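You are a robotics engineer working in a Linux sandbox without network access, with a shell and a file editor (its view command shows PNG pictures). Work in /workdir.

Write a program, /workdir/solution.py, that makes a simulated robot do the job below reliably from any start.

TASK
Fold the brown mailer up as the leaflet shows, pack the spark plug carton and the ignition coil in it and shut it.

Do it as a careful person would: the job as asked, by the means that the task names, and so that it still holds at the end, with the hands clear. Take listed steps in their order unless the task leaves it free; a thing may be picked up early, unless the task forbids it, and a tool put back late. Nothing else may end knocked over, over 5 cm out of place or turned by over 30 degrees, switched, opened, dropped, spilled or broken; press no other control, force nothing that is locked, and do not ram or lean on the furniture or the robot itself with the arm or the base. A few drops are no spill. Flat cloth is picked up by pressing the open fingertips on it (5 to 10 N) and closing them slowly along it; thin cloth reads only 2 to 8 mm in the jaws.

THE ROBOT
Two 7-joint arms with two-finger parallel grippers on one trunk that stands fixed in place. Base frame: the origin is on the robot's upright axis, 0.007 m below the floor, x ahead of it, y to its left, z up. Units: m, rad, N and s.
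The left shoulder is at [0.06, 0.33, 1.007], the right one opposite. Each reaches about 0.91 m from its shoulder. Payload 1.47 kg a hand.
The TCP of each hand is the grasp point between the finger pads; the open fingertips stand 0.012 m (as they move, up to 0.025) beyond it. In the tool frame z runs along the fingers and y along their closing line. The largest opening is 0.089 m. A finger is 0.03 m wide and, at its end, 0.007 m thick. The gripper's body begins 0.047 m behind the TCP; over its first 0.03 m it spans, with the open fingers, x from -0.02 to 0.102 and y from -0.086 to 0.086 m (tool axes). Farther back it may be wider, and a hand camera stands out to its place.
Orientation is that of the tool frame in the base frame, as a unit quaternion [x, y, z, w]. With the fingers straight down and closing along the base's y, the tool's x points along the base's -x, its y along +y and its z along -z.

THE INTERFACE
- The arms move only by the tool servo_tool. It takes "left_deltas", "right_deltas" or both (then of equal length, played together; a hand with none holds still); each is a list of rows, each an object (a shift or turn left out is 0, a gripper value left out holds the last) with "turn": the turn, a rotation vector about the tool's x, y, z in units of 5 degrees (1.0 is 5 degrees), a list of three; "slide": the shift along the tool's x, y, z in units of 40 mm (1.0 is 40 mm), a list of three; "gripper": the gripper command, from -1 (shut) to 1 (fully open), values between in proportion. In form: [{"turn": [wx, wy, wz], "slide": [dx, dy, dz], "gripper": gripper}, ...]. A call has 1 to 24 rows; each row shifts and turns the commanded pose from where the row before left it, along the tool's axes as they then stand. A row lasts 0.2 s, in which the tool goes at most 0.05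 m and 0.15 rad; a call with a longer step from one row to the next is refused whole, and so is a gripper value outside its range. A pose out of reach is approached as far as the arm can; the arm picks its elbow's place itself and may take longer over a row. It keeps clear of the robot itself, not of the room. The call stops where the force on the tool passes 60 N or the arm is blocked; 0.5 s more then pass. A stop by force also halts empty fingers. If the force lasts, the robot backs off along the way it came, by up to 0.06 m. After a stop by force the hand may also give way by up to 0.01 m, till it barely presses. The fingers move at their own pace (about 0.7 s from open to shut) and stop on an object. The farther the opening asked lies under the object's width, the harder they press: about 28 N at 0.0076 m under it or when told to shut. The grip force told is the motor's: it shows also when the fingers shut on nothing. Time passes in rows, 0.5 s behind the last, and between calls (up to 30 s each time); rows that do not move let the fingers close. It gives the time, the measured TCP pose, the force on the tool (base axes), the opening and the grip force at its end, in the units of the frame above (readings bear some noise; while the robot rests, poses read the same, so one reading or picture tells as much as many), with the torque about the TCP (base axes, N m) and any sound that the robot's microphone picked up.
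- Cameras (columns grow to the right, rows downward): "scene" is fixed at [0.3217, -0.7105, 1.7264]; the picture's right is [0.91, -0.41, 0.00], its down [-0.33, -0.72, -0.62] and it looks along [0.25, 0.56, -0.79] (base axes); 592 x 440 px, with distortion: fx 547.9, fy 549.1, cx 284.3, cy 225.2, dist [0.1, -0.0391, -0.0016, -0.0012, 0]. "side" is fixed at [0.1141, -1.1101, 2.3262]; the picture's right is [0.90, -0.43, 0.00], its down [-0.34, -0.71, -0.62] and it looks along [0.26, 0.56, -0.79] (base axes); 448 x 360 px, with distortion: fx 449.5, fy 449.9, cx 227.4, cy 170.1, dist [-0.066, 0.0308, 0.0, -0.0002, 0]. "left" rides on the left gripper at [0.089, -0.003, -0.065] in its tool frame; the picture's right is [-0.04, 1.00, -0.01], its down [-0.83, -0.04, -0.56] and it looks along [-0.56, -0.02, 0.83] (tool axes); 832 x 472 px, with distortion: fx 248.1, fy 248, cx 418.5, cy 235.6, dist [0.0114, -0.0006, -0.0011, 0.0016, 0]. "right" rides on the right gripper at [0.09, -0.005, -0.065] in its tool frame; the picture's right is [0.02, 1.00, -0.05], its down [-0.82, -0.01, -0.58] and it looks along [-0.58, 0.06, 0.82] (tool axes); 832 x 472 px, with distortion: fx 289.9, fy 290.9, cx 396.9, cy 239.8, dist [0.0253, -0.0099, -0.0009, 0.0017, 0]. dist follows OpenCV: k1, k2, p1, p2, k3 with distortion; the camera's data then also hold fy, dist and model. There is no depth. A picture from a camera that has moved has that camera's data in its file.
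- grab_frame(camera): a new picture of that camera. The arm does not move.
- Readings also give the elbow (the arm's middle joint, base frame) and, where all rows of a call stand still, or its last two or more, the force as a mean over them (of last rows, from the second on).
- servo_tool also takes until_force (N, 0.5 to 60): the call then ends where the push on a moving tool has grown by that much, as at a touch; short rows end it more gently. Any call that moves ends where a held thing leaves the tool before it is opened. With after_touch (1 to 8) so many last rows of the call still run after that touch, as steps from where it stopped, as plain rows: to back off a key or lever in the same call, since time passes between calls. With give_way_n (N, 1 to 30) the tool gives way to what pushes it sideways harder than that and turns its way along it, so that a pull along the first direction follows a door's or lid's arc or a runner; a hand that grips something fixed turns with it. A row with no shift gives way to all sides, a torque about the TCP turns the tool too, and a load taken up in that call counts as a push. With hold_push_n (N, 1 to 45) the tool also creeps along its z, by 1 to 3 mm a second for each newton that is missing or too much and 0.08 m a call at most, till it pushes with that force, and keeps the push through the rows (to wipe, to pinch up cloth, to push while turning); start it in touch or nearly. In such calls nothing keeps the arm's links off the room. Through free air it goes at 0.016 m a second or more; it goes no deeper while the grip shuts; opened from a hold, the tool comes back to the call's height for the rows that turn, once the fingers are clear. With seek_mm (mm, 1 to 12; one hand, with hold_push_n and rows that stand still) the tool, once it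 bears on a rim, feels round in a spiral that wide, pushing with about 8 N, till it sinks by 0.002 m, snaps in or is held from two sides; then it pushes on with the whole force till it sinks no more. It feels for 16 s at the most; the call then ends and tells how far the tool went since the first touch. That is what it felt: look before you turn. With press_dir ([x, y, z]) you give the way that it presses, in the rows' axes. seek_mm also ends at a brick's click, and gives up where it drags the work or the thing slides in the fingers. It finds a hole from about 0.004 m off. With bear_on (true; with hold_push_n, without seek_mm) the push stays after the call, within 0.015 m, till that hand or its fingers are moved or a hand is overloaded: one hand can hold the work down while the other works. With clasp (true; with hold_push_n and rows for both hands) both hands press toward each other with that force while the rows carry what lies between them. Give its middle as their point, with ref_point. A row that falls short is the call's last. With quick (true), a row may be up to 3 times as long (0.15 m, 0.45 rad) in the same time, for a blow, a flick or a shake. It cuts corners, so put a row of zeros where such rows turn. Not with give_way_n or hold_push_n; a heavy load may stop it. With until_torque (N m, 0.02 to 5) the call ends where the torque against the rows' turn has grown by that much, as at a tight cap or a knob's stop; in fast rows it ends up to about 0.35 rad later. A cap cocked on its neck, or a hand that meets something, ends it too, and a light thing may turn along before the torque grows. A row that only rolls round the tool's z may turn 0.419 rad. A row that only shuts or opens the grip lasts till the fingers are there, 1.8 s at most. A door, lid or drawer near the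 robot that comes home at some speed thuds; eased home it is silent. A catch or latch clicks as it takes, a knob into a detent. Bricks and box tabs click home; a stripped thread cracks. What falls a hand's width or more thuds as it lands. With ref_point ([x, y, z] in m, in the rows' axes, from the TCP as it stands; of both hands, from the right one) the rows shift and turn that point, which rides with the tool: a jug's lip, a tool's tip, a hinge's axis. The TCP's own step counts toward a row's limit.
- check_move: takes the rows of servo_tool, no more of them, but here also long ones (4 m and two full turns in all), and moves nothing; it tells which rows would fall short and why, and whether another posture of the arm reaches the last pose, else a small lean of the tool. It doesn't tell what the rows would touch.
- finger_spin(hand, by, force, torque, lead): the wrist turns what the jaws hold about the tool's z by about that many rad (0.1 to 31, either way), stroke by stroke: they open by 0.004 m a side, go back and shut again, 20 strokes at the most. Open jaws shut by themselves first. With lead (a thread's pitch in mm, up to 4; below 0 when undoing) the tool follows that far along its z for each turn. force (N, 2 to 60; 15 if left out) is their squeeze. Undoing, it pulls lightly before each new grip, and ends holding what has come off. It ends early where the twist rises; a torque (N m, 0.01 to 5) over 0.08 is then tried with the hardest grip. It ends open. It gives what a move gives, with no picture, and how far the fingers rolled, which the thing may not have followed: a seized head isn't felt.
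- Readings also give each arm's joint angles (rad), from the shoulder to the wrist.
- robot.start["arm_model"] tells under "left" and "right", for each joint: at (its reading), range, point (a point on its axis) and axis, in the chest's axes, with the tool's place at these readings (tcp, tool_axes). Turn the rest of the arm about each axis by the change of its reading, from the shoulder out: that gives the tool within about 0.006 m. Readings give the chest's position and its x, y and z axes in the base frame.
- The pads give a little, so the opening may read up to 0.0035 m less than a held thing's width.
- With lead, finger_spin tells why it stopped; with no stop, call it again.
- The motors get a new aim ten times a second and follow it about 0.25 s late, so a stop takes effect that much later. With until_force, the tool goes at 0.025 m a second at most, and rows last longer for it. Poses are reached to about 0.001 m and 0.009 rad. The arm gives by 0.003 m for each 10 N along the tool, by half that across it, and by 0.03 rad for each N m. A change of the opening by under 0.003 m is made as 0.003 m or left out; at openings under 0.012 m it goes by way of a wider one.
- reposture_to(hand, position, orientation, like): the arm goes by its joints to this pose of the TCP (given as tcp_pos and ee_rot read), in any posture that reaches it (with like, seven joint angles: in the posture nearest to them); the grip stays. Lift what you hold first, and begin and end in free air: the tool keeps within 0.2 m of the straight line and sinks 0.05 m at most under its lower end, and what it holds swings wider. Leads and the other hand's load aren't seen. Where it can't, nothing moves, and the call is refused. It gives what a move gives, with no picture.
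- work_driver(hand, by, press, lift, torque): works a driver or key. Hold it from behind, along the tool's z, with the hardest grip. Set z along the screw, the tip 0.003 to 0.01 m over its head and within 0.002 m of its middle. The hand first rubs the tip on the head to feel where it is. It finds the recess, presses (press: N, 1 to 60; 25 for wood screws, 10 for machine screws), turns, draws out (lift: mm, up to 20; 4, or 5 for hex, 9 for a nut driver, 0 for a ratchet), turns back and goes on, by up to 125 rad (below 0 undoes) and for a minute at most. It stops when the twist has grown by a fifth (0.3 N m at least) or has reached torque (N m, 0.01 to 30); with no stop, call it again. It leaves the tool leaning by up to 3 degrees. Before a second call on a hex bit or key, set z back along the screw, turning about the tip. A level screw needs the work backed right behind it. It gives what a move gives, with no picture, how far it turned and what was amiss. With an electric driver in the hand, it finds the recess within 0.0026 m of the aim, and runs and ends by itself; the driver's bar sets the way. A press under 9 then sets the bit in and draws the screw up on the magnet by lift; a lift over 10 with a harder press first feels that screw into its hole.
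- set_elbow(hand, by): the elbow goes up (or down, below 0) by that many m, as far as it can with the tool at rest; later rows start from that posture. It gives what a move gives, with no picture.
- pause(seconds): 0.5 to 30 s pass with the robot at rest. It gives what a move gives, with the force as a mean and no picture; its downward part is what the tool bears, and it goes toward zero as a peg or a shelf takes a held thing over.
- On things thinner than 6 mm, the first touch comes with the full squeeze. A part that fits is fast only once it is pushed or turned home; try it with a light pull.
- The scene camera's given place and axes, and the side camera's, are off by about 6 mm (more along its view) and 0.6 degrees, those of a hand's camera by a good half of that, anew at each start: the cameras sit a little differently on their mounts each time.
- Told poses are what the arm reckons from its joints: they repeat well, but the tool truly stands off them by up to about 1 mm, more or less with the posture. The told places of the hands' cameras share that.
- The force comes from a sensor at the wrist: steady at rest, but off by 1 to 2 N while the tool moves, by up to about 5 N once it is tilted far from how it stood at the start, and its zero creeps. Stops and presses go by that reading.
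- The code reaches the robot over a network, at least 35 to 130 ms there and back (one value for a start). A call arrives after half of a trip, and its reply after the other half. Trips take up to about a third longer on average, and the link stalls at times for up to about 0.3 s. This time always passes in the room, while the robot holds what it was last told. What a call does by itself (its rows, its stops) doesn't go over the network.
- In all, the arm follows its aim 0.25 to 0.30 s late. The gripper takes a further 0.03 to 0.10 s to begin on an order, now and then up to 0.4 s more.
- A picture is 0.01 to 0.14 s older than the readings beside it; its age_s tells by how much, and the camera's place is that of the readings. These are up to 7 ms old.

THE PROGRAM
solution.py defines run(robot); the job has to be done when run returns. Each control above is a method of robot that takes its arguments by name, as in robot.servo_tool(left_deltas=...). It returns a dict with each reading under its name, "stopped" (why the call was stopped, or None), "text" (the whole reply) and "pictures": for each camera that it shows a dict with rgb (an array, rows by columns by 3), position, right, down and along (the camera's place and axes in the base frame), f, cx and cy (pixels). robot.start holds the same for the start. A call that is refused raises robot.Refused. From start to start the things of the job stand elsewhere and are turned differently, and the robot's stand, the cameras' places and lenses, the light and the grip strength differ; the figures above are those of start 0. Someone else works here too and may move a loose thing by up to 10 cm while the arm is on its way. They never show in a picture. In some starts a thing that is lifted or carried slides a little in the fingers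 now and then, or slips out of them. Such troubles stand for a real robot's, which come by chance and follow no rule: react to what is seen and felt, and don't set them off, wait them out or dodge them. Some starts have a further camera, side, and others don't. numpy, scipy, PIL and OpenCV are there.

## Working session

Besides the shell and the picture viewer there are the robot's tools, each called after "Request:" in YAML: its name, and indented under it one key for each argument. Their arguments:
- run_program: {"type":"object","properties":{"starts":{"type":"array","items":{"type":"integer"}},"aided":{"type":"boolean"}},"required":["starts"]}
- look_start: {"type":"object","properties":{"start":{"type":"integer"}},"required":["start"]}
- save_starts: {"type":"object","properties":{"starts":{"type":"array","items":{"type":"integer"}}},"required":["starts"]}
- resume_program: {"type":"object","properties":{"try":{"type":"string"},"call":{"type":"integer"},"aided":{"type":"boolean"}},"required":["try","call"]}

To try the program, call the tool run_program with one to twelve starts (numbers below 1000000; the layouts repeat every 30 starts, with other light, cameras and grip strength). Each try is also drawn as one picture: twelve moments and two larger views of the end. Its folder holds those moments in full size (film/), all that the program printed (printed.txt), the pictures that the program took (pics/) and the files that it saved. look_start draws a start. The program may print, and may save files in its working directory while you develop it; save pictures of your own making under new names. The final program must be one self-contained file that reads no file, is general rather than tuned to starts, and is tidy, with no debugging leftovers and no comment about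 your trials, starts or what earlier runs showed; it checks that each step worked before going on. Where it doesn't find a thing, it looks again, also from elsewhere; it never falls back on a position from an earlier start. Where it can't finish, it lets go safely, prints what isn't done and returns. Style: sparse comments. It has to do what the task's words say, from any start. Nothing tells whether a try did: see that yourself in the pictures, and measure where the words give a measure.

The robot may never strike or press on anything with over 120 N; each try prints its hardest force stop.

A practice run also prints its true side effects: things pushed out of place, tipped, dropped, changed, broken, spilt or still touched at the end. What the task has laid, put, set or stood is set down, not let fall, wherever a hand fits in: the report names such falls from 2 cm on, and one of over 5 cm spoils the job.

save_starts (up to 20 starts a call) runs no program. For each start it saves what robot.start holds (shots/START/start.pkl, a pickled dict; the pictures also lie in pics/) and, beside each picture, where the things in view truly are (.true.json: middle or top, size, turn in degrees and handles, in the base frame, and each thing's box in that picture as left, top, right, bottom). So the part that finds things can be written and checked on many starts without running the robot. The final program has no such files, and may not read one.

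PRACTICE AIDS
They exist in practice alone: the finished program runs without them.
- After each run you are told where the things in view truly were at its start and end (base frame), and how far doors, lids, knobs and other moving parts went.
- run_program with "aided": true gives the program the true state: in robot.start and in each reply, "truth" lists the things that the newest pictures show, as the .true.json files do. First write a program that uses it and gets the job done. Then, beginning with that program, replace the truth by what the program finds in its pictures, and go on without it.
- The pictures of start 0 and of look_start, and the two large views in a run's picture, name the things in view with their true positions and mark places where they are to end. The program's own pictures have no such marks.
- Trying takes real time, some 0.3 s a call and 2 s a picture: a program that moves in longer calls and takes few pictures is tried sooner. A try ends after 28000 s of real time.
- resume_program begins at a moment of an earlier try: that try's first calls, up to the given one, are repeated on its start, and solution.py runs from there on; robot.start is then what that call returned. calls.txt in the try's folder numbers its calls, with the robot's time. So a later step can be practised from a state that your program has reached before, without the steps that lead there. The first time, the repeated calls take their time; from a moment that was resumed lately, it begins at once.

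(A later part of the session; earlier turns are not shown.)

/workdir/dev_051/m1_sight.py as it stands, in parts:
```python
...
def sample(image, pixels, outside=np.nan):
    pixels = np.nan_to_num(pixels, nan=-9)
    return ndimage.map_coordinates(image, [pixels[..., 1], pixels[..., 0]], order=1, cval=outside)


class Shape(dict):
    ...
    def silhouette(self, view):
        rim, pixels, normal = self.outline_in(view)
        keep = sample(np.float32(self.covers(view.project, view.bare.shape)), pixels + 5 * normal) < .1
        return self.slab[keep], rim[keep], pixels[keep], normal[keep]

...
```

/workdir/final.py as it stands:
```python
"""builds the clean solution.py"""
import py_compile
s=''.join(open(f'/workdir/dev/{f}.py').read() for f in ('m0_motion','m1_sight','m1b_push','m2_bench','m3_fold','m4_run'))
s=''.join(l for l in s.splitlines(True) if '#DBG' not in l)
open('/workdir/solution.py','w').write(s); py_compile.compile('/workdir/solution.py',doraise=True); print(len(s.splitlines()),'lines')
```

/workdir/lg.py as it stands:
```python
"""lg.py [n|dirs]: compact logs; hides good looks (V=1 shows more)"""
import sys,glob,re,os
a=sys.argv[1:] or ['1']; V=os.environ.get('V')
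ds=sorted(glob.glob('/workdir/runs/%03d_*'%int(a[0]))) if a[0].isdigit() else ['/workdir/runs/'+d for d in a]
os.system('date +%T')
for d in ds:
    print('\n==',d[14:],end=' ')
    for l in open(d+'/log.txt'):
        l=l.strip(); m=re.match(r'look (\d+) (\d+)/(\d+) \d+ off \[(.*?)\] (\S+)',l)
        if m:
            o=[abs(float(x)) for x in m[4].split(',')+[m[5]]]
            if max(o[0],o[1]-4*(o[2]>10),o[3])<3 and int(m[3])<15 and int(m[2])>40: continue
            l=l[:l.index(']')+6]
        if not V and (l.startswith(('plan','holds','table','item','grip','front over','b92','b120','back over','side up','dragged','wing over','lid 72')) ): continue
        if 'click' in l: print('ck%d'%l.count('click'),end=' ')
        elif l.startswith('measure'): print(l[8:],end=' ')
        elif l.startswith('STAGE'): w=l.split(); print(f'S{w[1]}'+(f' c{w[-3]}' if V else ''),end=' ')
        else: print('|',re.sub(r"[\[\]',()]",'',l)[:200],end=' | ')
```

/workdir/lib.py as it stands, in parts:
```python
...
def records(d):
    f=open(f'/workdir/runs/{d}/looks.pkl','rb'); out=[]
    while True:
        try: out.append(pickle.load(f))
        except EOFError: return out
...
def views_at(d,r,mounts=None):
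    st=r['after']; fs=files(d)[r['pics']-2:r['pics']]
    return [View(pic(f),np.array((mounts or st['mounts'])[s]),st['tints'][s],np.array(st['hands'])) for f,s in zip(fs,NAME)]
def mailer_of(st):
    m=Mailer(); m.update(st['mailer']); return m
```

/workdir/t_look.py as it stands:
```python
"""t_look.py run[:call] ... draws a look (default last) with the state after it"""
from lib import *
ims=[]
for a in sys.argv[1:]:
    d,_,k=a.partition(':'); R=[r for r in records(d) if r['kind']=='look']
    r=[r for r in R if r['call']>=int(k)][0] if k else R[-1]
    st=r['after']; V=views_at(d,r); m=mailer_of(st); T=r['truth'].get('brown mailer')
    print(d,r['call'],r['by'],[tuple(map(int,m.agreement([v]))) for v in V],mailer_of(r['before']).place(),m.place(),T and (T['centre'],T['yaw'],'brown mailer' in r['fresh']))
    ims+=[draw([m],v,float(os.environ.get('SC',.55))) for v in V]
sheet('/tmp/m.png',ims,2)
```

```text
truly, at the start (base frame, m): brown mailer middle [0.599, -0.129, 0.743], turned -54.0 degrees; spark plug carton middle [0.612, 0.18, 0.753], turned 10.0 degrees; brown mailer inside top [0.602, -0.127, 0.744], turned -54.0 degrees; ignition coil middle [0.507, -0.298, 0.753], turned -93.0 degrees; brown mailer front wall middle [0.532, -0.178, 0.743], turned to 0.0 degrees (shut 90.0, open 0.0); brown mailer left inner wall middle [0.495, 0.014, 0.743], turned to 0.0 degrees (shut 90.0, open 0.0); brown mailer right front ear middle [0.598, -0.267, 0.743], turned to -0.0 degrees (shut 90.0, open 0.0); brown mailer left wall top middle [0.512, -0.01, 0.743], turned to 0.0 degrees (shut 90.0, open 0.0); brown mailer left front ear middle [0.467, -0.088, 0.743], turned to -0.0 degrees (shut 90.0, open 0.0); brown mailer left outer wall middle [0.53, -0.035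, 0.743], turned to -0.0 degrees (shut 90.0, open 0.0); brown mailer left back ear middle [0.599, 0.009, 0.743], turned to 0.0 degrees (shut 90.0, open 0.0); brown mailer right outer wall middle [0.668, -0.224, 0.743], turned to -0.0 degrees (shut 90.0, open 0.0); brown mailer left lid wing middle [0.675, 0.05, 0.743], turned to 0.0 degrees (shut 90.0, open 0.0); brown mailer right wall top middle [0.685, -0.248, 0.743], turned to 0.0 degrees (shut 90.0, open 0.0); brown mailer right inner wall middle [0.703, -0.272, 0.743], turned to 0.0 degrees (shut 90.0, open 0.0); brown mailer back wall middle [0.666, -0.08, 0.743], turned to -0.0 degrees (shut 90.0, open 0.0)
truly, at the end (base frame, m): brown mailer middle [0.551, -0.083, 0.743], turned -92.0 degrees; spark plug carton middle [0.56, -0.053, 0.756], turned 178.0 degrees; brown mailer inside top [0.555, -0.083, 0.744], turned -92.0 degrees; ignition coil middle [0.557, -0.111, 0.755], turned -1.0 degrees; brown mailer left wall top middle [0.554, 0.004, 0.798], turned to 83.7 degrees (shut 90.0, open 0.0); brown mailer right wall top middle [0.548, -0.17, 0.797], turned to 84.7 degrees (shut 90.0, open 0.0); brown mailer left lid wing middle [0.553, -0.003, 0.775], turned to 88.9 degrees (shut 90.0, open 0.0); brown mailer right lid wing middle [0.548, -0.163, 0.775], turned to 88.9 degrees (shut 90.0, open 0.0); brown mailer left outer wall middle [0.554, 0.007, 0.77], turned to 89.5 degrees (shut 90.0, open 0.0); brown mailer right outer wall middle [0.548, -0.173, 0.77], turned to 89.5 degrees (shut 90.0, open 0.0); brown mailer left inner wall middle [0.554, 0.001, 0.771], turned to 95.5 degrees (shut 90.0, open 0.0); brown mailer right inner wall middle [0.548, -0.166, 0.771], turned to 94.5 degrees (shut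 90.0, open 0.0); brown mailer right front ear middle [0.516, -0.169, 0.769], turned to 89.5 degrees (shut 90.0, open 0.0); brown mailer left front ear middle [0.522, 0.005, 0.769], turned to 89.5 degrees (shut 90.0, open 0.0); brown mailer left back ear middle [0.585, 0.003, 0.768], turned to 89.5 degrees (shut 90.0, open 0.0); brown mailer right back ear middle [0.579, -0.171, 0.768], turned to 89.5 degrees (shut 90.0, open 0.0)
truly, parts that move: brown mailer front wall turns from 90 (shut) to 0 (open) degrees: 0 at the start, 0 to 143.8 on the way, 89.1 at the end; brown mailer left inner wall turns from 90 (shut) to 0 (open) degrees: 0 at the start, 0 to 108.7 on the way, 95.5 at the end; brown mailer right front ear turns from 90 (shut) to 0 (open) degrees: -0 at the start, -17.8 to 140.4 on the way, 89.5 at the end; brown mailer left wall top turns from 90 (shut) to 0 (open) degrees: 0 at the start, -0.3 to 99.1 on the way, 83.7 at the end; brown mailer left front ear turns from 90 (shut) to 0 (open) degrees: -0 at the start, -17.8 to 137.7 on the way, 89.5 at the end; brown mailer left outer wall turns from 90 (shut) to 0 (open) degrees: -0 at the start, -0 to 90.5 on the way, 89.5 at the end; brown mailer left back ear turns from 90 (shut) to 0 (open) degrees: 0 at the start, -32.8 to 137.4 on the way, 89.5 at the end; brown mailer right outer wall turns from 90 (shut) to 0 (open) degrees: -0 at the start, -0 to 90.5 on the way, 89.5 at the end
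fold the right wing: the fold stands at 80 degrees
The mailer is folded, packed and shut.

start 107: the program ran to its end; ended at 840 s after 509 calls; force stops 0; side effects: none; picture: runs/053_start107/film.png
truly, at the start (base frame, m): brown mailer middle [0.605, -0.068, 0.737], turned -71.0 degrees; spark plug carton middle [0.613, -0.384, 0.748], turned -32.0 degrees; brown mailer inside top [0.608, -0.067, 0.739], turned -71.0 degrees; ignition coil middle [0.652, 0.299, 0.748], turned -39.0 degrees; brown mailer right front ear middle [0.562, -0.2, 0.737], turned to -0.0 degrees (shut 90.0, open 0.0); brown mailer front wall middle [0.526, -0.095, 0.737], turned to 0.0 degrees (shut 90.0, open 0.0); brown mailer right wall top middle [0.652, -0.208, 0.737], turned to 0.0 degrees (shut 90.0, open 0.0); brown mailer right outer wall middle [0.642, -0.179, 0.737], turned to -0.0 degrees (shut 90.0, open 0.0); brown mailer right inner wall middle [0.661, -0.236, 0.737], turned to 0.0 degrees (shut 90.0, open 0.0); brown mailer left inner wall middle [0.548, 0.099, 0.737], turned to 0.0 degrees (shut 90.0, open 0.0); brown mailer left wall top middle [0.558, 0.071, 0.737], turned to 0.0 degrees (shut 90.0, open 0.0); brown mailer left front ear middle [0.491, 0.011, 0.737], turned to -0.0 degrees (shut 90.0, open 0.0); brown mailer right back ear middle [0.718, -0.148, 0.737], turned to 0.0 degrees (shut 90.0, open 0.0); brown mailer left outer wall middle [0.567, 0.043, 0.737], turned to -0.0 degrees (shut 90.0, open 0.0); brown mailer back wall middle [0.684, -0.042, 0.737], turned to -0.0 degrees (shut 90.0, open 0.0); brown mailer left back ear middle [0.647, 0.063, 0.737], turned to 0.0 degrees (shut 90.0, open 0.0)
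truly, at the end (base frame, m): brown mailer middle [0.552, -0.006, 0.737], turned -96.0 degrees; spark plug carton middle [0.556, -0.037, 0.751], turned -6.0 degrees; ignition coil middle [0.558, 0.02, 0.75], turned -7.0 degrees; brown mailer left wall top middle [0.562, 0.08, 0.792], turned to 83.7 degrees (shut 90.0, open 0.0); brown mailer right wall top middle [0.543, -0.092, 0.792], turned to 84.5 degrees (shut 90.0, open 0.0); brown mailer left lid wing middle [0.561, 0.073, 0.77], turned to 90.2 degrees (shut 90.0, open 0.0); brown mailer right lid wing middle [0.543, -0.086, 0.77], turned to 88.9 degrees (shut 90.0, open 0.0); brown mailer left outer wall middle [0.562, 0.083, 0.765], turned to 89.5 degrees (shut 90.0, open 0.0); brown mailer right outer wall middle [0.542, -0.095, 0.765], turned to 89.5 degrees (shut 90.0, open 0.0); brown mailer left inner wall middle [0.562, 0.077, 0.766], turned to 95.5 degrees (shut 90.0, open 0.0); brown mailer right inner wall middle [0.543, -0.089, 0.766], turned to 94.7 degrees (shut 90.0, open 0.0); brown mailer left front ear middle [0.53, 0.084, 0.763], turned to 89.5 degrees (shut 90.0, open 0.0); brown mailer right front ear middle [0.511, -0.089, 0.763], turned to 89.5 degrees (shut 90.0, open 0.0); brown mailer right back ear middle [0.573, -0.096, 0.763], turned to 89.5 degrees (shut 90.0, open 0.0); brown mailer lid middle [0.552, -0.006, 0.79], turned to 91.0 degrees (shut 90.0, open 0.0); brown mailer front wall middle [0.496, 0.0, 0.764], turned to 89.2 degrees (shut 90.0, open 0.0)
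truly, parts that move: brown mailer right front ear turns from 90 (shut) to 0 (open) degrees: -0 at the start, -23.6 to 140.8 on the way, 89.5 at the end; brown mailer front wall turns from 90 (shut) to 0 (open) degrees: 0 at the start, -0.2 to 145.8 on the way, 89.2 at the end; brown mailer right wall top turns from 90 (shut) to 0 (open) degrees: 0 at the start, -0.2 to 101 on the way, 84.5 at the end; brown mailer right outer wall turns from 90 (shut) to 0 (open) degrees: -0 at the start, -0.3 to 90.5 on the way, 89.5 at the end; brown mailer right inner wall turns from 90 (shut) to 0 (open) degrees: 0 at the start, 0 to 107.3 on the way, 94.7 at the end; brown mailer left inner wall turns from 90 (shut) to 0 (open) degrees: 0 at the start, 0 to 108.7 on the way, 95.5 at the end; brown mailer left wall top turns from 90 (shut) to 0 (open) degrees: 0 at the start, -0.2 to 92.7 on the way, 83.7 at the end; brown mailer left front ear turns from 90 (shut) to 0 (open) degrees: -0 at the start, -23.6 to 142.9 on the way, 89.5 at the end
pack the carton: the carton has moved
The mailer is folded, packed and shut.

start 108: the program ran to its end; ended at 1016 s after 623 calls; force stops 0; side effects: none; picture: runs/053_start108/film.png
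truly, at the start (base frame, m): brown mailer middle [0.619, -0.084, 0.749], turned 15.0 degrees; spark plug carton middle [0.704, 0.301, 0.76], turned -75.0 degrees; brown mailer inside top [0.618, -0.08, 0.75], turned 15.0 degrees; ignition coil middle [0.573, -0.281, 0.759], turned 110.0 degrees; brown mailer left front ear middle [0.534, -0.193, 0.749], turned to -0.0 degrees (shut 90.0, open 0.0); brown mailer left wall top middle [0.477, -0.123, 0.749], turned to -0.0 degrees (shut 90.0, open 0.0); brown mailer left inner wall middle [0.449, -0.131, 0.749], turned to -0.0 degrees (shut 90.0, open 0.0); brown mailer left outer wall middle [0.506, -0.115, 0.749], turned to -0.0 degrees (shut 90.0, open 0.0); brown mailer front wall middle [0.641, -0.164, 0.749], turned to 0.0 degrees (shut 90.0, open 0.0); brown mailer left back ear middle [0.49, -0.034, 0.749], turned to 0.0 degrees (shut 90.0, open 0.0); brown mailer back wall middle [0.597, -0.003, 0.749], turned to -0.0 degrees (shut 90.0, open 0.0); brown mailer left lid wing middle [0.478, 0.051, 0.749], turned to 0.0 degrees (shut 90.0, open 0.0); brown mailer right front ear middle [0.748, -0.133, 0.749], turned to -0.0 degrees (shut 90.0, open 0.0); brown mailer tuck flap middle [0.554, 0.152, 0.749], turned to -0.0 degrees (shut 90.0, open 0.0); brown mailer right outer wall middle [0.732, -0.053, 0.749], turned to -0.0 degrees (shut 90.0, open 0.0); brown mailer lid middle [0.575, 0.076, 0.749], turned to -0.0 degrees (shut 90.0, open 0.0)
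truly, at the end (base frame, m): brown mailer middle [0.567, -0.007, 0.749], turned -94.0 degrees; spark plug carton middle [0.577, 0.022, 0.763], turned -3.0 degrees; brown mailer inside top [0.571, -0.007, 0.75], turned -94.0 degrees; ignition coil middle [0.572, -0.034, 0.761], turned 176.0 degrees; brown mailer left wall top middle [0.573, 0.08, 0.804], turned to 84.3 degrees (shut 90.0, open 0.0); brown mailer right wall top middle [0.561, -0.094, 0.804], turned to 84.0 degrees (shut 90.0, open 0.0); brown mailer left lid wing middle [0.572, 0.072, 0.781], turned to 90.2 degrees (shut 90.0, open 0.0); brown mailer right lid wing middle [0.561, -0.087, 0.781], turned to 88.9 degrees (shut 90.0, open 0.0); brown mailer left outer wall middle [0.573, 0.083, 0.777], turned to 89.5 degrees (shut 90.0, open 0.0); brown mailer left inner wall middle [0.572, 0.076, 0.778], turned to 94.9 degrees (shut 90.0, open 0.0); brown mailer right outer wall middle [0.561, -0.097, 0.777], turned to 89.5 degrees (shut 90.0, open 0.0); brown mailer left front ear middle [0.541, 0.082, 0.775], turned to 89.5 degrees (shut 90.0, open 0.0); brown mailer right inner wall middle [0.561, -0.091, 0.778], turned to 95.2 degrees (shut 90.0, open 0.0); brown mailer right front ear middle [0.529, -0.092, 0.775], turned to 89.5 degrees (shut 90.0, open 0.0); brown mailer left back ear middle [0.604, 0.078, 0.775], turned to 89.5 degrees (shut 90.0, open 0.0); brown mailer right back ear middle [0.592, -0.096, 0.775], turned to 89.5 degrees (shut 90.0, open 0.0)
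truly, parts that move: brown mailer left front ear turns from 90 (shut) to 0 (open) degrees: -0 at the start, -20.2 to 139.6 on the way, 89.5 at the end; brown mailer left wall top turns from 90 (shut) to 0 (open) degrees: -0 at the start, -0.3 to 100.3 on the way, 84.3 at the end; brown mailer left inner wall turns from 90 (shut) to 0 (open) degrees: -0 at the start, -0 to 107.6 on the way, 94.9 at the end; brown mailer left outer wall turns from 90 (shut) to 0 (open) degrees: -0 at the start, -0.1 to 90.5 on the way, 89.5 at the end; brown mailer front wall turns from 90 (shut) to 0 (open) degrees: 0 at the start, -2.4 to 144.6 on the way, 89.3 at the end; brown mailer left back ear turns from 90 (shut) to 0 (open) degrees: 0 at the start, -29.1 to 139.3 on the way, 89.5 at the end; brown mailer back wall turns from 90 (shut) to 0 (open) degrees: -0 at the start, -0 to 150.5 on the way, 91.2 at the end; brown mailer left lid wing turns from 90 (shut) to 0 (open) degrees: 0 at the start, 0 to 155.3 on the way, 90.2 at the end
pack the coil: a move was stopped: stopped in row 11 (right hand): the held thing left the tool; the commanded pose is now the measured one
The mailer is folded, packed and shut.

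start 109: the program ran to its end; ended at 776 s after 474 calls; force stops 0; side effects: none; picture: runs/053_start109/film.png
truly, at the start (base frame, m): brown mailer middle [0.579, -0.008, 0.74], turned -134.0 degrees; spark plug carton middle [0.692, 0.285, 0.752], turned -94.0 degrees; brown mailer inside top [0.582, -0.01, 0.741], turned -134.0 degrees; ignition coil middle [0.714, -0.37, 0.749], turned 103.0 degrees; brown mailer right lid wing middle [0.63, -0.196, 0.74], turned to 0.0 degrees (shut 90.0, open 0.0); brown mailer right back ear middle [0.56, -0.145, 0.74], turned to 0.0 degrees (shut 90.0, open 0.0); brown mailer right inner wall middle [0.456, -0.134, 0.74], turned to 0.0 degrees (shut 90.0, open 0.0); brown mailer front wall middle [0.519, 0.05, 0.74], turned to 0.0 degrees (shut 90.0, open 0.0); brown mailer lid middle [0.698, -0.123, 0.74], turned to -0.0 degrees (shut 90.0, open 0.0); brown mailer right wall top middle [0.476, -0.113, 0.74], turned to 0.0 degrees (shut 90.0, open 0.0); brown mailer tuck flap middle [0.754, -0.178, 0.74], turned to -0.0 degrees (shut 90.0, open 0.0); brown mailer right outer wall middle [0.497, -0.092, 0.74], turned to -0.0 degrees (shut 90.0, open 0.0); brown mailer left front ear middle [0.597, 0.13, 0.74], turned to -0.0 degrees (shut 90.0, open 0.0); brown mailer back wall middle [0.639, -0.066, 0.74], turned to -0.0 degrees (shut 90.0, open 0.0); brown mailer right front ear middle [0.442, -0.03, 0.74], turned to -0.0 degrees (shut 90.0, open 0.0); brown mailer left outer wall middle [0.66, 0.077, 0.74], turned to -0.0 degrees (shut 90.0, open 0.0)
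truly, at the end (base frame, m): brown mailer middle [0.546, -0.011, 0.74], turned -96.0 degrees; spark plug carton middle [0.555, 0.018, 0.754], turned -6.0 degrees; brown mailer inside top [0.55, -0.012, 0.741], turned -96.0 degrees; ignition coil middle [0.55, -0.04, 0.752], turned 175.0 degrees; brown mailer right wall top middle [0.537, -0.098, 0.794], turned to 84.5 degrees (shut 90.0, open 0.0); brown mailer left wall top middle [0.555, 0.075, 0.794], turned to 83.6 degrees (shut 90.0, open 0.0); brown mailer right lid wing middle [0.538, -0.091, 0.772], turned to 88.9 degrees (shut 90.0, open 0.0); brown mailer left lid wing middle [0.554, 0.068, 0.772], turned to 90.2 degrees (shut 90.0, open 0.0); brown mailer right outer wall middle [0.537, -0.101, 0.767], turned to 89.5 degrees (shut 90.0, open 0.0); brown mailer left outer wall middle [0.556, 0.078, 0.767], turned to 89.5 degrees (shut 90.0, open 0.0); brown mailer right inner wall middle [0.538, -0.094, 0.768], turned to 94.7 degrees (shut 90.0, open 0.0); brown mailer right front ear middle [0.506, -0.094, 0.766], turned to 89.5 degrees (shut 90.0, open 0.0); brown mailer left inner wall middle [0.555, 0.072, 0.768], turned to 95.6 degrees (shut 90.0, open 0.0); brown mailer left front ear middle [0.524, 0.079, 0.766], turned to 89.5 degrees (shut 90.0, open 0.0); brown mailer right back ear middle [0.568, -0.101, 0.765], turned to 89.5 degrees (shut 90.0, open 0.0); brown mailer left back ear middle [0.586, 0.072, 0.765], turned to 89.5 degrees (shut 90.0, open 0.0)
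truly, parts that move: brown mailer right lid wing turns from 90 (shut) to 0 (open) degrees: 0 at the start, 0 to 151.8 on the way, 88.9 at the end; brown mailer right back ear turns from 90 (shut) to 0 (open) degrees: 0 at the start, -37.4 to 138.9 on the way, 89.5 at the end; brown mailer right inner wall turns from 90 (shut) to 0 (open) degrees: 0 at the start, 0 to 108.3 on the way, 94.7 at the end; brown mailer front wall turns from 90 (shut) to 0 (open) degrees: 0 at the start, 0 to 150.1 on the way, 89.3 at the end; brown mailer lid turns from 90 (shut) to 0 (open) degrees: -0 at the start, -4.6 to 91.2 on the way, 91.1 at the end; brown mailer right wall top turns from 90 (shut) to 0 (open) degrees: 0 at the start, -0.2 to 101 on the way, 84.5 at the end; brown mailer tuck flap turns from 90 (shut) to 0 (open) degrees: -0 at the start, -0 to 115.5 on the way, 88.4 at the end; brown mailer right outer wall turns from 90 (shut) to 0 (open) degrees: -0 at the start, -0 to 90.5 on the way, 89.5 at the end
The mailer is folded, packed and shut.

start 114: the program ran to its end; ended at 781 s after 479 calls; force stops 0; side effects: none; picture: runs/053_start114/film.png
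truly, at the start (base frame, m): brown mailer middle [0.583, 0.053, 0.751], turned -53.0 degrees; spark plug carton middle [0.647, 0.321, 0.763], turned -150.0 degrees; brown mailer inside top [0.586, 0.056, 0.752], turned -53.0 degrees; ignition coil middle [0.647, -0.319, 0.76], turned 89.0 degrees; brown mailer left inner wall middle [0.476, 0.194, 0.751], turned to 0.0 degrees (shut 90.0, open 0.0); brown mailer left wall top middle [0.494, 0.171, 0.751], turned to 0.0 degrees (shut 90.0, open 0.0); brown mailer left outer wall middle [0.512, 0.147, 0.751], turned to -0.0 degrees (shut 90.0, open 0.0); brown mailer left back ear middle [0.581, 0.192, 0.751], turned to 0.0 degrees (shut 90.0, open 0.0); brown mailer left front ear middle [0.45, 0.093, 0.751], turned to -0.0 degrees (shut 90.0, open 0.0); brown mailer left lid wing middle [0.656, 0.234, 0.751], turned to 0.0 degrees (shut 90.0, open 0.0); brown mailer back wall middle [0.65, 0.104, 0.751], turned to -0.0 degrees (shut 90.0, open 0.0); brown mailer front wall middle [0.517, 0.003, 0.751], turned to 0.0 degrees (shut 90.0, open 0.0); brown mailer lid middle [0.715, 0.153, 0.751], turned to -0.0 degrees (shut 90.0, open 0.0); brown mailer tuck flap middle [0.778, 0.201, 0.751], turned to -0.0 degrees (shut 90.0, open 0.0); brown mailer right back ear middle [0.715, 0.014, 0.751], turned to 0.0 degrees (shut 90.0, open 0.0); brown mailer right outer wall middle [0.653, -0.04, 0.751], turned to -0.0 degrees (shut 90.0, open 0.0)
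truly, at the end (base frame, m): brown mailer middle [0.557, 0.004, 0.751], turned -85.0 degrees; spark plug carton middle [0.56, 0.035, 0.765], turned 5.0 degrees; brown mailer inside top [0.561, 0.005, 0.752], turned -85.0 degrees; ignition coil middle [0.567, -0.022, 0.763], turned -175.0 degrees; brown mailer left wall top middle [0.55, 0.091, 0.806], turned to 83.7 degrees (shut 90.0, open 0.0); brown mailer right wall top middle [0.565, -0.082, 0.806], turned to 83.1 degrees (shut 90.0, open 0.0); brown mailer left lid wing middle [0.55, 0.084, 0.783], turned to 89.9 degrees (shut 90.0, open 0.0); brown mailer right lid wing middle [0.564, -0.074, 0.783], turned to 92.3 degrees (shut 90.0, open 0.0); brown mailer left outer wall middle [0.549, 0.094, 0.779], turned to 89.5 degrees (shut 90.0, open 0.0); brown mailer left inner wall middle [0.55, 0.088, 0.78], turned to 95.5 degrees (shut 90.0, open 0.0); brown mailer left front ear middle [0.518, 0.088, 0.777], turned to 89.5 degrees (shut 90.0, open 0.0); brown mailer right outer wall middle [0.566, -0.085, 0.779], turned to 89.6 degrees (shut 90.0, open 0.0); brown mailer right inner wall middle [0.565, -0.079, 0.78], turned to 97.0 degrees (shut 90.0, open 0.0); brown mailer right front ear middle [0.534, -0.085, 0.777], turned to 89.5 degrees (shut 90.0, open 0.0); brown mailer left back ear middle [0.58, 0.094, 0.777], turned to 89.5 degrees (shut 90.0, open 0.0); brown mailer right back ear middle [0.596, -0.079, 0.777], turned to 89.5 degrees (shut 90.0, open 0.0)
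truly, parts that move: brown mailer left inner wall turns from 90 (shut) to 0 (open) degrees: 0 at the start, 0 to 109.5 on the way, 95.5 at the end; brown mailer left wall top turns from 90 (shut) to 0 (open) degrees: 0 at the start, -0.2 to 86.6 on the way, 83.7 at the end; brown mailer left outer wall turns from 90 (shut) to 0 (open) degrees: -0 at the start, -0 to 90.5 on the way, 89.5 at the end; brown mailer left back ear turns from 90 (shut) to 0 (open) degrees: 0 at the start, -36.1 to 138 on the way, 89.5 at the end; brown mailer left front ear turns from 90 (shut) to 0 (open) degrees: -0 at the start, -42.6 to 143.1 on the way, 89.5 at the end; brown mailer left lid wing turns from 90 (shut) to 0 (open) degrees: 0 at the start, 0 to 152.9 on the way, 89.9 at the end; brown mailer back wall turns from 90 (shut) to 0 (open) degrees: -0 at the start, -0 to 151.9 on the way, 90.9 at the end; brown mailer front wall turns from 90 (shut) to 0 (open) degrees: 0 at the start, -1.1 to 151.5 on the way, 89.2 at the end
The mailer is folded, packed and shut.

start 115: the program ran to its end; ended at 846 s after 497 calls; force stops 0; side effects: none; picture: runs/053_start115/film.png
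truly, at the start (base frame, m): brown mailer middle [0.575, -0.05, 0.749], turned -60.0 degrees; spark plug carton middle [0.554, 0.303, 0.76], turned -68.0 degrees; brown mailer inside top [0.579, -0.048, 0.75], turned -60.0 degrees; ignition coil middle [0.698, -0.26, 0.759], turned -55.0 degrees; brown mailer right front ear middle [0.559, -0.187, 0.749], turned to -0.0 degrees (shut 90.0, open 0.0); brown mailer right inner wall middle [0.663, -0.204, 0.749], turned to 0.0 degrees (shut 90.0, open 0.0); brown mailer right wall top middle [0.648, -0.178, 0.749], turned to 0.0 degrees (shut 90.0, open 0.0); brown mailer left inner wall middle [0.488, 0.104, 0.749], turned to 0.0 degrees (shut 90.0, open 0.0); brown mailer right outer wall middle [0.633, -0.152, 0.749], turned to -0.0 degrees (shut 90.0, open 0.0); brown mailer left wall top middle [0.503, 0.078, 0.749], turned to 0.0 degrees (shut 90.0, open 0.0); brown mailer left outer wall middle [0.517, 0.052, 0.749], turned to -0.0 degrees (shut 90.0, open 0.0); brown mailer left front ear middle [0.449, 0.006, 0.749], turned to -0.0 degrees (shut 90.0, open 0.0); brown mailer left back ear middle [0.592, 0.087, 0.749], turned to 0.0 degrees (shut 90.0, open 0.0); brown mailer front wall middle [0.503, -0.091, 0.749], turned to 0.0 degrees (shut 90.0, open 0.0); brown mailer right back ear middle [0.702, -0.106, 0.749], turned to 0.0 degrees (shut 90.0, open 0.0); brown mailer left lid wing middle [0.671, 0.12, 0.749], turned to 0.0 degrees (shut 90.0, open 0.0)
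truly, at the end (base frame, m): brown mailer middle [0.557, 0.02, 0.749], turned -93.0 degrees; spark plug carton middle [0.567, 0.049, 0.763], turned -2.0 degrees; brown mailer inside top [0.561, 0.02, 0.75], turned -93.0 degrees; ignition coil middle [0.561, -0.007, 0.762], turned -2.0 degrees; brown mailer left wall top middle [0.561, 0.107, 0.804], turned to 83.9 degrees (shut 90.0, open 0.0); brown mailer right wall top middle [0.553, -0.067, 0.804], turned to 84.2 degrees (shut 90.0, open 0.0); brown mailer left lid wing middle [0.561, 0.099, 0.781], turned to 91.2 degrees (shut 90.0, open 0.0); brown mailer right lid wing middle [0.553, -0.06, 0.781], turned to 90.0 degrees (shut 90.0, open 0.0); brown mailer left outer wall middle [0.562, 0.109, 0.777], turned to 89.5 degrees (shut 90.0, open 0.0); brown mailer right outer wall middle [0.553, -0.07, 0.777], turned to 89.5 degrees (shut 90.0, open 0.0); brown mailer left inner wall middle [0.561, 0.103, 0.777], turned to 95.3 degrees (shut 90.0, open 0.0); brown mailer left front ear middle [0.53, 0.108, 0.775], turned to 89.5 degrees (shut 90.0, open 0.0); brown mailer right inner wall middle [0.554, -0.064, 0.777], turned to 95.0 degrees (shut 90.0, open 0.0); brown mailer right front ear middle [0.522, -0.065, 0.775], turned to 89.5 degrees (shut 90.0, open 0.0); brown mailer left back ear middle [0.592, 0.105, 0.774], turned to 89.5 degrees (shut 90.0, open 0.0); brown mailer right back ear middle [0.584, -0.068, 0.774], turned to 89.5 degrees (shut 90.0, open 0.0)
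truly, parts that move: brown mailer right front ear turns from 90 (shut) to 0 (open) degrees: -0 at the start, -27.7 to 143.8 on the way, 89.5 at the end; brown mailer right inner wall turns from 90 (shut) to 0 (open) degrees: 0 at the start, 0 to 108.2 on the way, 95 at the end; brown mailer right wall top turns from 90 (shut) to 0 (open) degrees: 0 at the start, -0.1 to 100.9 on the way, 84.2 at the end; brown mailer left inner wall turns from 90 (shut) to 0 (open) degrees: 0 at the start, 0 to 108.4 on the way, 95.3 at the end; brown mailer right outer wall turns from 90 (shut) to 0 (open) degrees: -0 at the start, -0 to 90.5 on the way, 89.5 at the end; brown mailer left wall top turns from 90 (shut) to 0 (open) degrees: 0 at the start, -0.3 to 98.8 on the way, 83.9 at the end; brown mailer left outer wall turns from 90 (shut) to 0 (open) degrees: -0 at the start, -0 to 90.5 on the way, 89.5 at the end; brown mailer left front ear turns from 90 (shut) to 0 (open) degrees: -0 at the start, -27.7 to 141.6 on the way, 89.5 at the end
The mailer is folded, packed and shut.

start 118: the program ran to its end; ended at 880 s after 543 calls; force stops 0; side effects: none; picture: runs/053_start118/film.png
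truly, at the start (base frame, m): brown mailer middle [0.425, -0.021, 0.748], turned -170.0 degrees; spark plug carton middle [0.392, -0.326, 0.76], turned 21.0 degrees; brown mailer inside top [0.425, -0.025, 0.75], turned -170.0 degrees; ignition coil middle [0.605, 0.235, 0.757], turned 46.0 degrees; brown mailer lid middle [0.454, -0.184, 0.748], turned to -0.0 degrees (shut 90.0, open 0.0); brown mailer right lid wing middle [0.356, -0.203, 0.748], turned to 0.0 degrees (shut 90.0, open 0.0); brown mailer tuck flap middle [0.468, -0.262, 0.748], turned to -0.0 degrees (shut 90.0, open 0.0); brown mailer back wall middle [0.44, -0.103, 0.748], turned to -0.0 degrees (shut 90.0, open 0.0); brown mailer right back ear middle [0.33, -0.122, 0.748], turned to 0.0 degrees (shut 90.0, open 0.0); brown mailer left lid wing middle [0.553, -0.168, 0.748], turned to 0.0 degrees (shut 90.0, open 0.0); brown mailer front wall middle [0.41, 0.061, 0.748], turned to 0.0 degrees (shut 90.0, open 0.0); brown mailer left front ear middle [0.52, 0.079, 0.748], turned to -0.0 degrees (shut 90.0, open 0.0); brown mailer left back ear middle [0.549, -0.082, 0.748], turned to 0.0 degrees (shut 90.0, open 0.0); brown mailer right outer wall middle [0.31, -0.042, 0.748], turned to -0.0 degrees (shut 90.0, open 0.0); brown mailer right wall top middle [0.28, -0.047, 0.748], turned to 0.0 degrees (shut 90.0, open 0.0); brown mailer right front ear middle [0.301, 0.04, 0.748], turned to -0.0 degrees (shut 90.0, open 0.0)
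truly, at the end (base frame, m): brown mailer middle [0.489, -0.003, 0.748], turned -88.0 degrees; spark plug carton middle [0.497, -0.033, 0.763], turned -179.0 degrees; brown mailer inside top [0.493, -0.003, 0.75], turned -88.0 degrees; brown mailer right wall top middle [0.493, -0.09, 0.803], turned to 84.3 degrees (shut 90.0, open 0.0); brown mailer left wall top middle [0.485, 0.084, 0.803], turned to 84.1 degrees (shut 90.0, open 0.0); brown mailer right lid wing middle [0.492, -0.083, 0.781], turned to 90.0 degrees (shut 90.0, open 0.0); brown mailer left lid wing middle [0.485, 0.077, 0.781], turned to 88.9 degrees (shut 90.0, open 0.0); brown mailer right outer wall middle [0.493, -0.093, 0.776], turned to 89.5 degrees (shut 90.0, open 0.0); brown mailer left outer wall middle [0.485, 0.087, 0.776], turned to 89.5 degrees (shut 90.0, open 0.0); brown mailer right inner wall middle [0.492, -0.087, 0.777], turned to 94.9 degrees (shut 90.0, open 0.0); brown mailer left inner wall middle [0.486, 0.081, 0.777], turned to 95.1 degrees (shut 90.0, open 0.0); brown mailer right front ear middle [0.461, -0.091, 0.774], turned to 89.5 degrees (shut 90.0, open 0.0); brown mailer left front ear middle [0.454, 0.082, 0.774], turned to 89.5 degrees (shut 90.0, open 0.0); brown mailer right back ear middle [0.524, -0.089, 0.774], turned to 89.5 degrees (shut 90.0, open 0.0); brown mailer left back ear middle [0.516, 0.085, 0.774], turned to 89.5 degrees (shut 90.0, open 0.0); brown mailer lid middle [0.489, -0.003, 0.801], turned to 91.2 degrees (shut 90.0, open 0.0)
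truly, parts that move: brown mailer lid turns from 90 (shut) to 0 (open) degrees: -0 at the start, -5.1 to 91.3 on the way, 91.2 at the end; brown mailer right lid wing turns from 90 (shut) to 0 (open) degrees: 0 at the start, 0 to 153.8 on the way, 90 at the end; brown mailer tuck flap turns from 90 (shut) to 0 (open) degrees: -0 at the start, -0 to 120.8 on the way, 88.4 at the end; brown mailer back wall turns from 90 (shut) to 0 (open) degrees: -0 at the start, -0 to 153.3 on the way, 91 at the end; brown mailer right back ear turns from 90 (shut) to 0 (open) degrees: 0 at the start, -39.3 to 140.1 on the way, 89.5 at the end; brown mailer left lid wing turns from 90 (shut) to 0 (open) degrees: 0 at the start, 0 to 148.5 on the way, 88.9 at the end; brown mailer front wall turns from 90 (shut) to 0 (open) degrees: 0 at the start, -1.2 to 149.6 on the way, 89.3 at the end; brown mailer left front ear turns from 90 (shut) to 0 (open) degrees: -0 at the start, -34.6 to 142.8 on the way, 89.5 at the end
pack the carton: a move was stopped: stopped in row 17 (right hand): the held thing left the tool; the commanded pose is now the measured one
The mailer is folded, packed and shut.
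```

```bash
cd /workdir; python3 lg.py 53 | cut -c1-900; SC=.7 python3 t_look.py 053_start98:$(grep -m1 LOOKFAIL runs/053_start98/log.txt | cut -d' ' -f2)
```

```text
14:02:52

== 053_start101 S0 S1 bw 24/23 S2 fw 86/89 S3 bw 91 S4 rbe 80/79 rfe 80/81 S5 lbe 80/79 lfe 80/80 S6 ck2 low 90/90 S7 ck2 row 90/90 S8 S9 S10 tf 40/41 S11 rlw 90/91 S12 llw 91/91 S13 | look 5 699/0 524 off -1.2 3.7 0.2 -0.2 | l 92 | DONE 838.2 | 
== 053_start102 S0 S1 bw 23/23 S2 fw 87/86 S3 | look 8 235/20 160 off 0.3 -0.2 0.3 -0.0 | | look 1 412/41 182 off 0.4 0.2 0.3 0.1  | bw 90 S4 | look 0 299/25 185 off 0.1 -0.2 0.3 0.1  | | look 2 395/41 197 off 0.2 0.4 0.3 0.4 | rbe 80/78 rfe 80/80 S5 lbe 80/79 lfe 78/81 S6 ck2 low 90/90 S7 ck2 row 92/90 S8 S9 S10 tf 41/42 S11 rlw 86/88 S12 llw 87/91 S13 l 90 | DONE 773.7 | 
== 053_start105 S0 S1 bw 23/23 S2 fw 87/85 S3 bw 90 S4 rbe 78/79 rfe 80/80 S5 lbe 80/78 lfe 80/80 S6 ck2 low 94/90 S7 ck2 row 90/90 S8 S9 S10 tf 41/41 S11 rlw 80/88 | FAILED 427 the fold stands at 80 degrees | | failed 428 off 0.9 1.4 0.4 -0.4 | S11' rlw 86/88 rlw 86/88 S12 llw 91/89 S13 l 92 | DONE 805.6 | 
== 053_start107 S0 S1 bw 24/24 S2 fw 87/87 S3 | look 1 429/26 154 off -1.1 0.0 -0.3 -0.1 | bw 90 S4 | look 1 338/20 157 off -2.0 0.2 -0.3 0.1  | | look 2 423/28 169 off -1.2 0.7 -0.3 0.0 | rbe 76/79 rfe 80/81 S5 lbe 80/80 lfe 80/82 S6 ck2 low 90/90 S7 ck2 row 90/90 S8 | FAILED 319 the carton has moved | | failed 320 off -1.5 1.1 -0.3 -0.1 | S8' | look 2 304/0 332 off -3.4 0.8 -0.3 -0.1 | S9 S10 tf 39/41 S11 rlw 82/88 S12 llw 89/90 S13 l 90/91 | DONE 839.6 | 
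== 053_start108 S0 S1 bw 25/24 S2 fw 85/86 S3 bw 90 S4 rbe 78/79 rfe 82/81 S5 lbe 82/79 lfe 80/80 S6 ck2 low 94/90 S7 ck2 row 90/90 S8 S9 | ! 725.2 stopped in row 11 right hand: the held thing left the tool; the commanded pose is now the measured one | | FAILED 448 a move was stopped: stopped in row 11 right hand: the held thing left the tool; the commanded pose is now the measured one | | failed 449 off 0.4 0.6 0.0 -0.2 | S9' S10 | look 8 276/11 525 off 0.3 -5.3 0.0 -1.3 | tf 41/41 S11 rlw 85/88 S12 llw 91/90 S13 l 92 | DONE 1015.6 | 
== 053_start109 S0 S1 bw 23/23 S2 fw 86/89 S3 bw 90 S4 rbe 78/80 rfe 80/82 S5 lbe 80/79 lfe 82/82 S6 ck2 low 90/90 S7 ck2 row 90/90 S8 S9 S10 tf 40/41 S11 rlw 86/89 S12 llw 89/90 S13 l 90 | DONE 776.3 | 
== 053_start114 S0 S1 bw 24/23 S2 | look 2 572/16 138 off 0.2 4.5 21.8 -0.2 | fw 85/90 S3 bw 90 S4 | look 1 153/28 215 off -0.2 0.1 -0.2 -0.1 | rbe 80/80 rfe 74/81 S5 lbe 78/79 lfe 82/83 S6 ck2 low 90/90 S7 ck2 row 92/90 S8 S9 S10 tf 38/40 S11 rlw 88/92 S12 llw 85/90 S13 l 92 | DONE 781.3 | 
== 053_start115 S0 S1 bw 23/23 S2 fw 87/88 S3 | look 0 161/29 200 off 0.8 0.8 -0.1 0.1 | bw 90 S4 rbe 76/79 rfe 80/82 S5 lbe 80/80 lfe 80/81 S6 ck2 low 90/90 S7 ck2 row 90/90 S8 S9 S10 tf 41/42 S11 rlw 86/90 S12 llw 87/91 S13 l 92 | DONE 845.8 | 
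== 053_start118 S0 S1 bw 23/22 S2 fw 86/89 S3 bw 90 S4 rbe 76/80 rfe 80/81 S5 lbe 78/79 lfe 80/81 S6 ck2 low 92/90 S7 ck2 row 92/90 S8 | ! 561.8 stopped in row 17 right hand: the held thing left the tool; the commanded pose is now the measured one | | FAILED 352 a move was stopped: stopped in row 17 right hand: the held thing left the tool; the commanded pose is now the measured one | | failed 353 off 0.6 0.6 -0.6 -0.0 | S8' | look 3 625/0 419 off 1.2 3.2 -0.6 0.1 | S9 | look 7 570/31 455 off 1.1 6.1 -0.6 0.1 | S10 | look 4 664/28 470 off 0.7 5.3 -0.6 -0.4 | tf 41/43 S11 rlw 89/90 S12 | look 3 292/1 498 off 0.5 3.1 -0.6 -0.8 | llw 88/87 S13 l 92/91 | DONE 880.3 | 
== 053_start96 S0 S1 bw 23/23 S2 fw 85/86 S3 | look 1 351/38 217 off 0.3 -0.2 -0.3 0.1  | bw 89 S4 | look 1 299/16 220 off -0.3 0.0 -0.3 0.1  | | look 1 406/28 232 off -0.5 -0.8 -0.3 -0.2 | rbe 80/80 rfe 80/82 S5 lbe 80/80 lfe 80/80 S6 ck2 low 90/90 S7 ck2 row 90/90 S8 S9 S10 tf 40/41 S11 rlw 88/90 S12 llw 87/91 S13 l 92 | DONE 805.2 | 
== 053_start98 S0 S1 bw 23/23 S2 fw 86/88 S3 | look 8 195/22 134 off -0.2 0.7 0.0 -0.1 | | look 2 119/18 139 off -1.0 -0.2 0.0 -0.1 | bw 91 S4 | look 1 444/16 199 off 0.2 -0.7 0.0 0.1 | rbe 78/80 rfe 80/81 S5 lbe 78/80 lfe 80/81 S6 ck2 low 90/90 S7 ck2 row 90/90 S8 S9 S10 tf 41/43 S11 | LOOKFAIL 376 | | FAILED 376 the mailer is not seen where it should be | | failed 377 off -0.9 0.2 0.0 0.4 | S11' rlw -0/0 rlw -0/0 | LOOKFAIL 403 | | FAILED 403 the mailer is not seen where it should be | | failed 404 off -0.9 0.1 0.0 0.1 | S11'' rlw 2/0 rlw -0/0 | LOOKFAIL 430 | | FAILED 430 the mailer is not seen where it should be | | failed 431 off -0.6 0.3 0.0 -0.2 | S11''' rlw 2/0 rlw 2/0 | LOOKFAIL 457 | | FAILED 457 the mailer is not seen where it should be | | failed 458 off 0.7 -0.3 0.0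 0.5 | S11'''' rlw 2/0 rlw -0/0 | LOOKFAIL 484 | | FAILED 484 the mailer is not seen where it should be | | fai
== 053_start99 S0 S1 bw 24/23 S2 fw 87/87 S3 | look 5 227/21 147 off 1.2 -1.0 -0.3 0.1  | | look 2 136/24 152 off 2.5 -0.9 -0.3 0.2 | bw 90 S4 | look 1 420/18 212 off -0.1 -0.3 -0.3 0.1 | rbe 80/79 rfe 84/81 S5 lbe 78/78 lfe 82/81 S6 ck2 low 92/90 S7 ck2 row 90/90 S8 S9 | look 20 189/21 361 off 4.2 9.7 -0.3 5.0 | S10 tf 38/38 S11 rlw 92/93 S12 llw 88/89 S13 l 96 | DONE 784.4 | 
053_start98 376 confirm [(2, 0), (8, 0)] [556.6 -81.9 -97.4] [556.6 -81.9 -97.4] ([0.557, -0.081, 0.74], -97.0, True)
```

View /tmp/m.png

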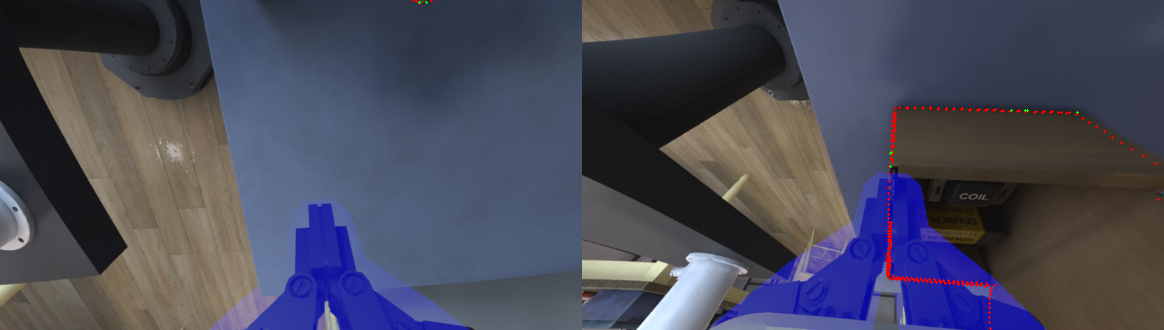

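```bash
cd /workdir && cat > t_warm.py <<'E'
from lib import *
d='053_start98'
for r in [r for r in records(d) if r['kind']=='look' and r['call'] in range(365,380)]:
    m=mailer_of(r['after'])
    for v in views_at(d,r):
        _,_,p,n=m.silhouette(v)
        if len(p): print(r['call'],'tint %.2f'%v.tint,'in',np.nanpercentile(sample(v.warmth,p-4*n),(10,50,90))*10,'out',np.nanpercentile(sample(v.warmth,p+5*n),(10,50,90))*10,'dark',np.nanpercentile(sample(v.dark,p+5*n),(10,50,90))*10)
E
python3 t_warm.py; cat runs/05[013]_*/log.txt | grep -oE 'look [0-9]+ [0-9]+/[0-9]+' | awk '{print $3}' | sort -n | head -40 | tr '\n' ' '; echo;  cat runs/05[13]_*/log.txt | grep -oE 'look [0-9]+ [0-9]+/[0-9]+' | awk '{split($3,a,"/"); print (a[2]-8)/a[1], $3}' | sort -gr | head -14 | tr '\n' ';'; SC=.5 python3 t_look.py 053_start114:215 053_start115:200 053_start102:182 053_start99:152
```

```text
368 tint -0.37 in [ 8.4 10.2 11.8] out [-0.   0.4  2.6] dark [-2.5 -0.3  3.8]
368 tint -0.26 in [ 7.   7.7 10.6] out [-1.2 -0.1  1.6] dark [-4.2 -2.2  3. ]
373 tint -0.37 in [8.1 8.2 8.2] out [-0.2 -0.1 -0. ] dark [4.4 4.4 4.5]
373 tint -0.26 in [6.7 7.5 8.5] out [-1.5 -0.7  4.6] dark [-2.4  0.3  9.1]
376 tint -0.37 in [7.9 8.  8.1] out [-0.2 -0.1  0. ] dark [4.3 4.3 4.4]
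376 tint -0.26 in [6.7 7.  7.6] out [-1.7 -0.8  3.5] dark [-1.   6.1 12.5]
46/0 49/0 50/0 57/0 57/2 58/0 62/0 64/0 66/0 68/1 68/2 70/0 74/0 74/0 74/0 75/0 75/0 76/0 76/4 79/0 79/0 79/1 80/0 80/0 82/0 82/0 82/0 82/0 82/5 83/0 84/0 85/0 85/0 85/1 86/1 87/0 87/0 87/1 88/0 89/0 
0.130719 153/28;0.130435 161/29;0.117647 136/24;0.092827 237/30;0.0854701 351/38;0.0840336 119/18;0.0835443 395/41;0.0800971 412/41;0.0717949 195/22;0.0687831 189/21;0.0649351 231/23;0.0572687 227/21;0.0568562 299/25;0.0535117 299/24;053_start114 215 confirm [(128, 28), (25, 0)] [549.5   3.  -85.7] [549.9   2.8 -85.9] ([0.55, 0.003, 0.751], -86.0, True)
053_start115 200 confirm [(77, 3), (84, 26)] [467.1  23.8 -93. ] [467.2  23.9 -93.1] ([0.468, 0.023, 0.749], -93.0, True)
053_start102 182 inspect [(195, 21), (217, 20)] [ 508.5 -101.9  -93. ] [ 508.8 -101.6  -93.1] ([0.509, -0.102, 0.748], -93.0, True)
053_start99 152 confirm [(61, 20), (75, 4)] [483.9  44.3 -84.1] [484.6  45.5 -84.2] ([0.484, 0.043, 0.751], -84.0, True)
```

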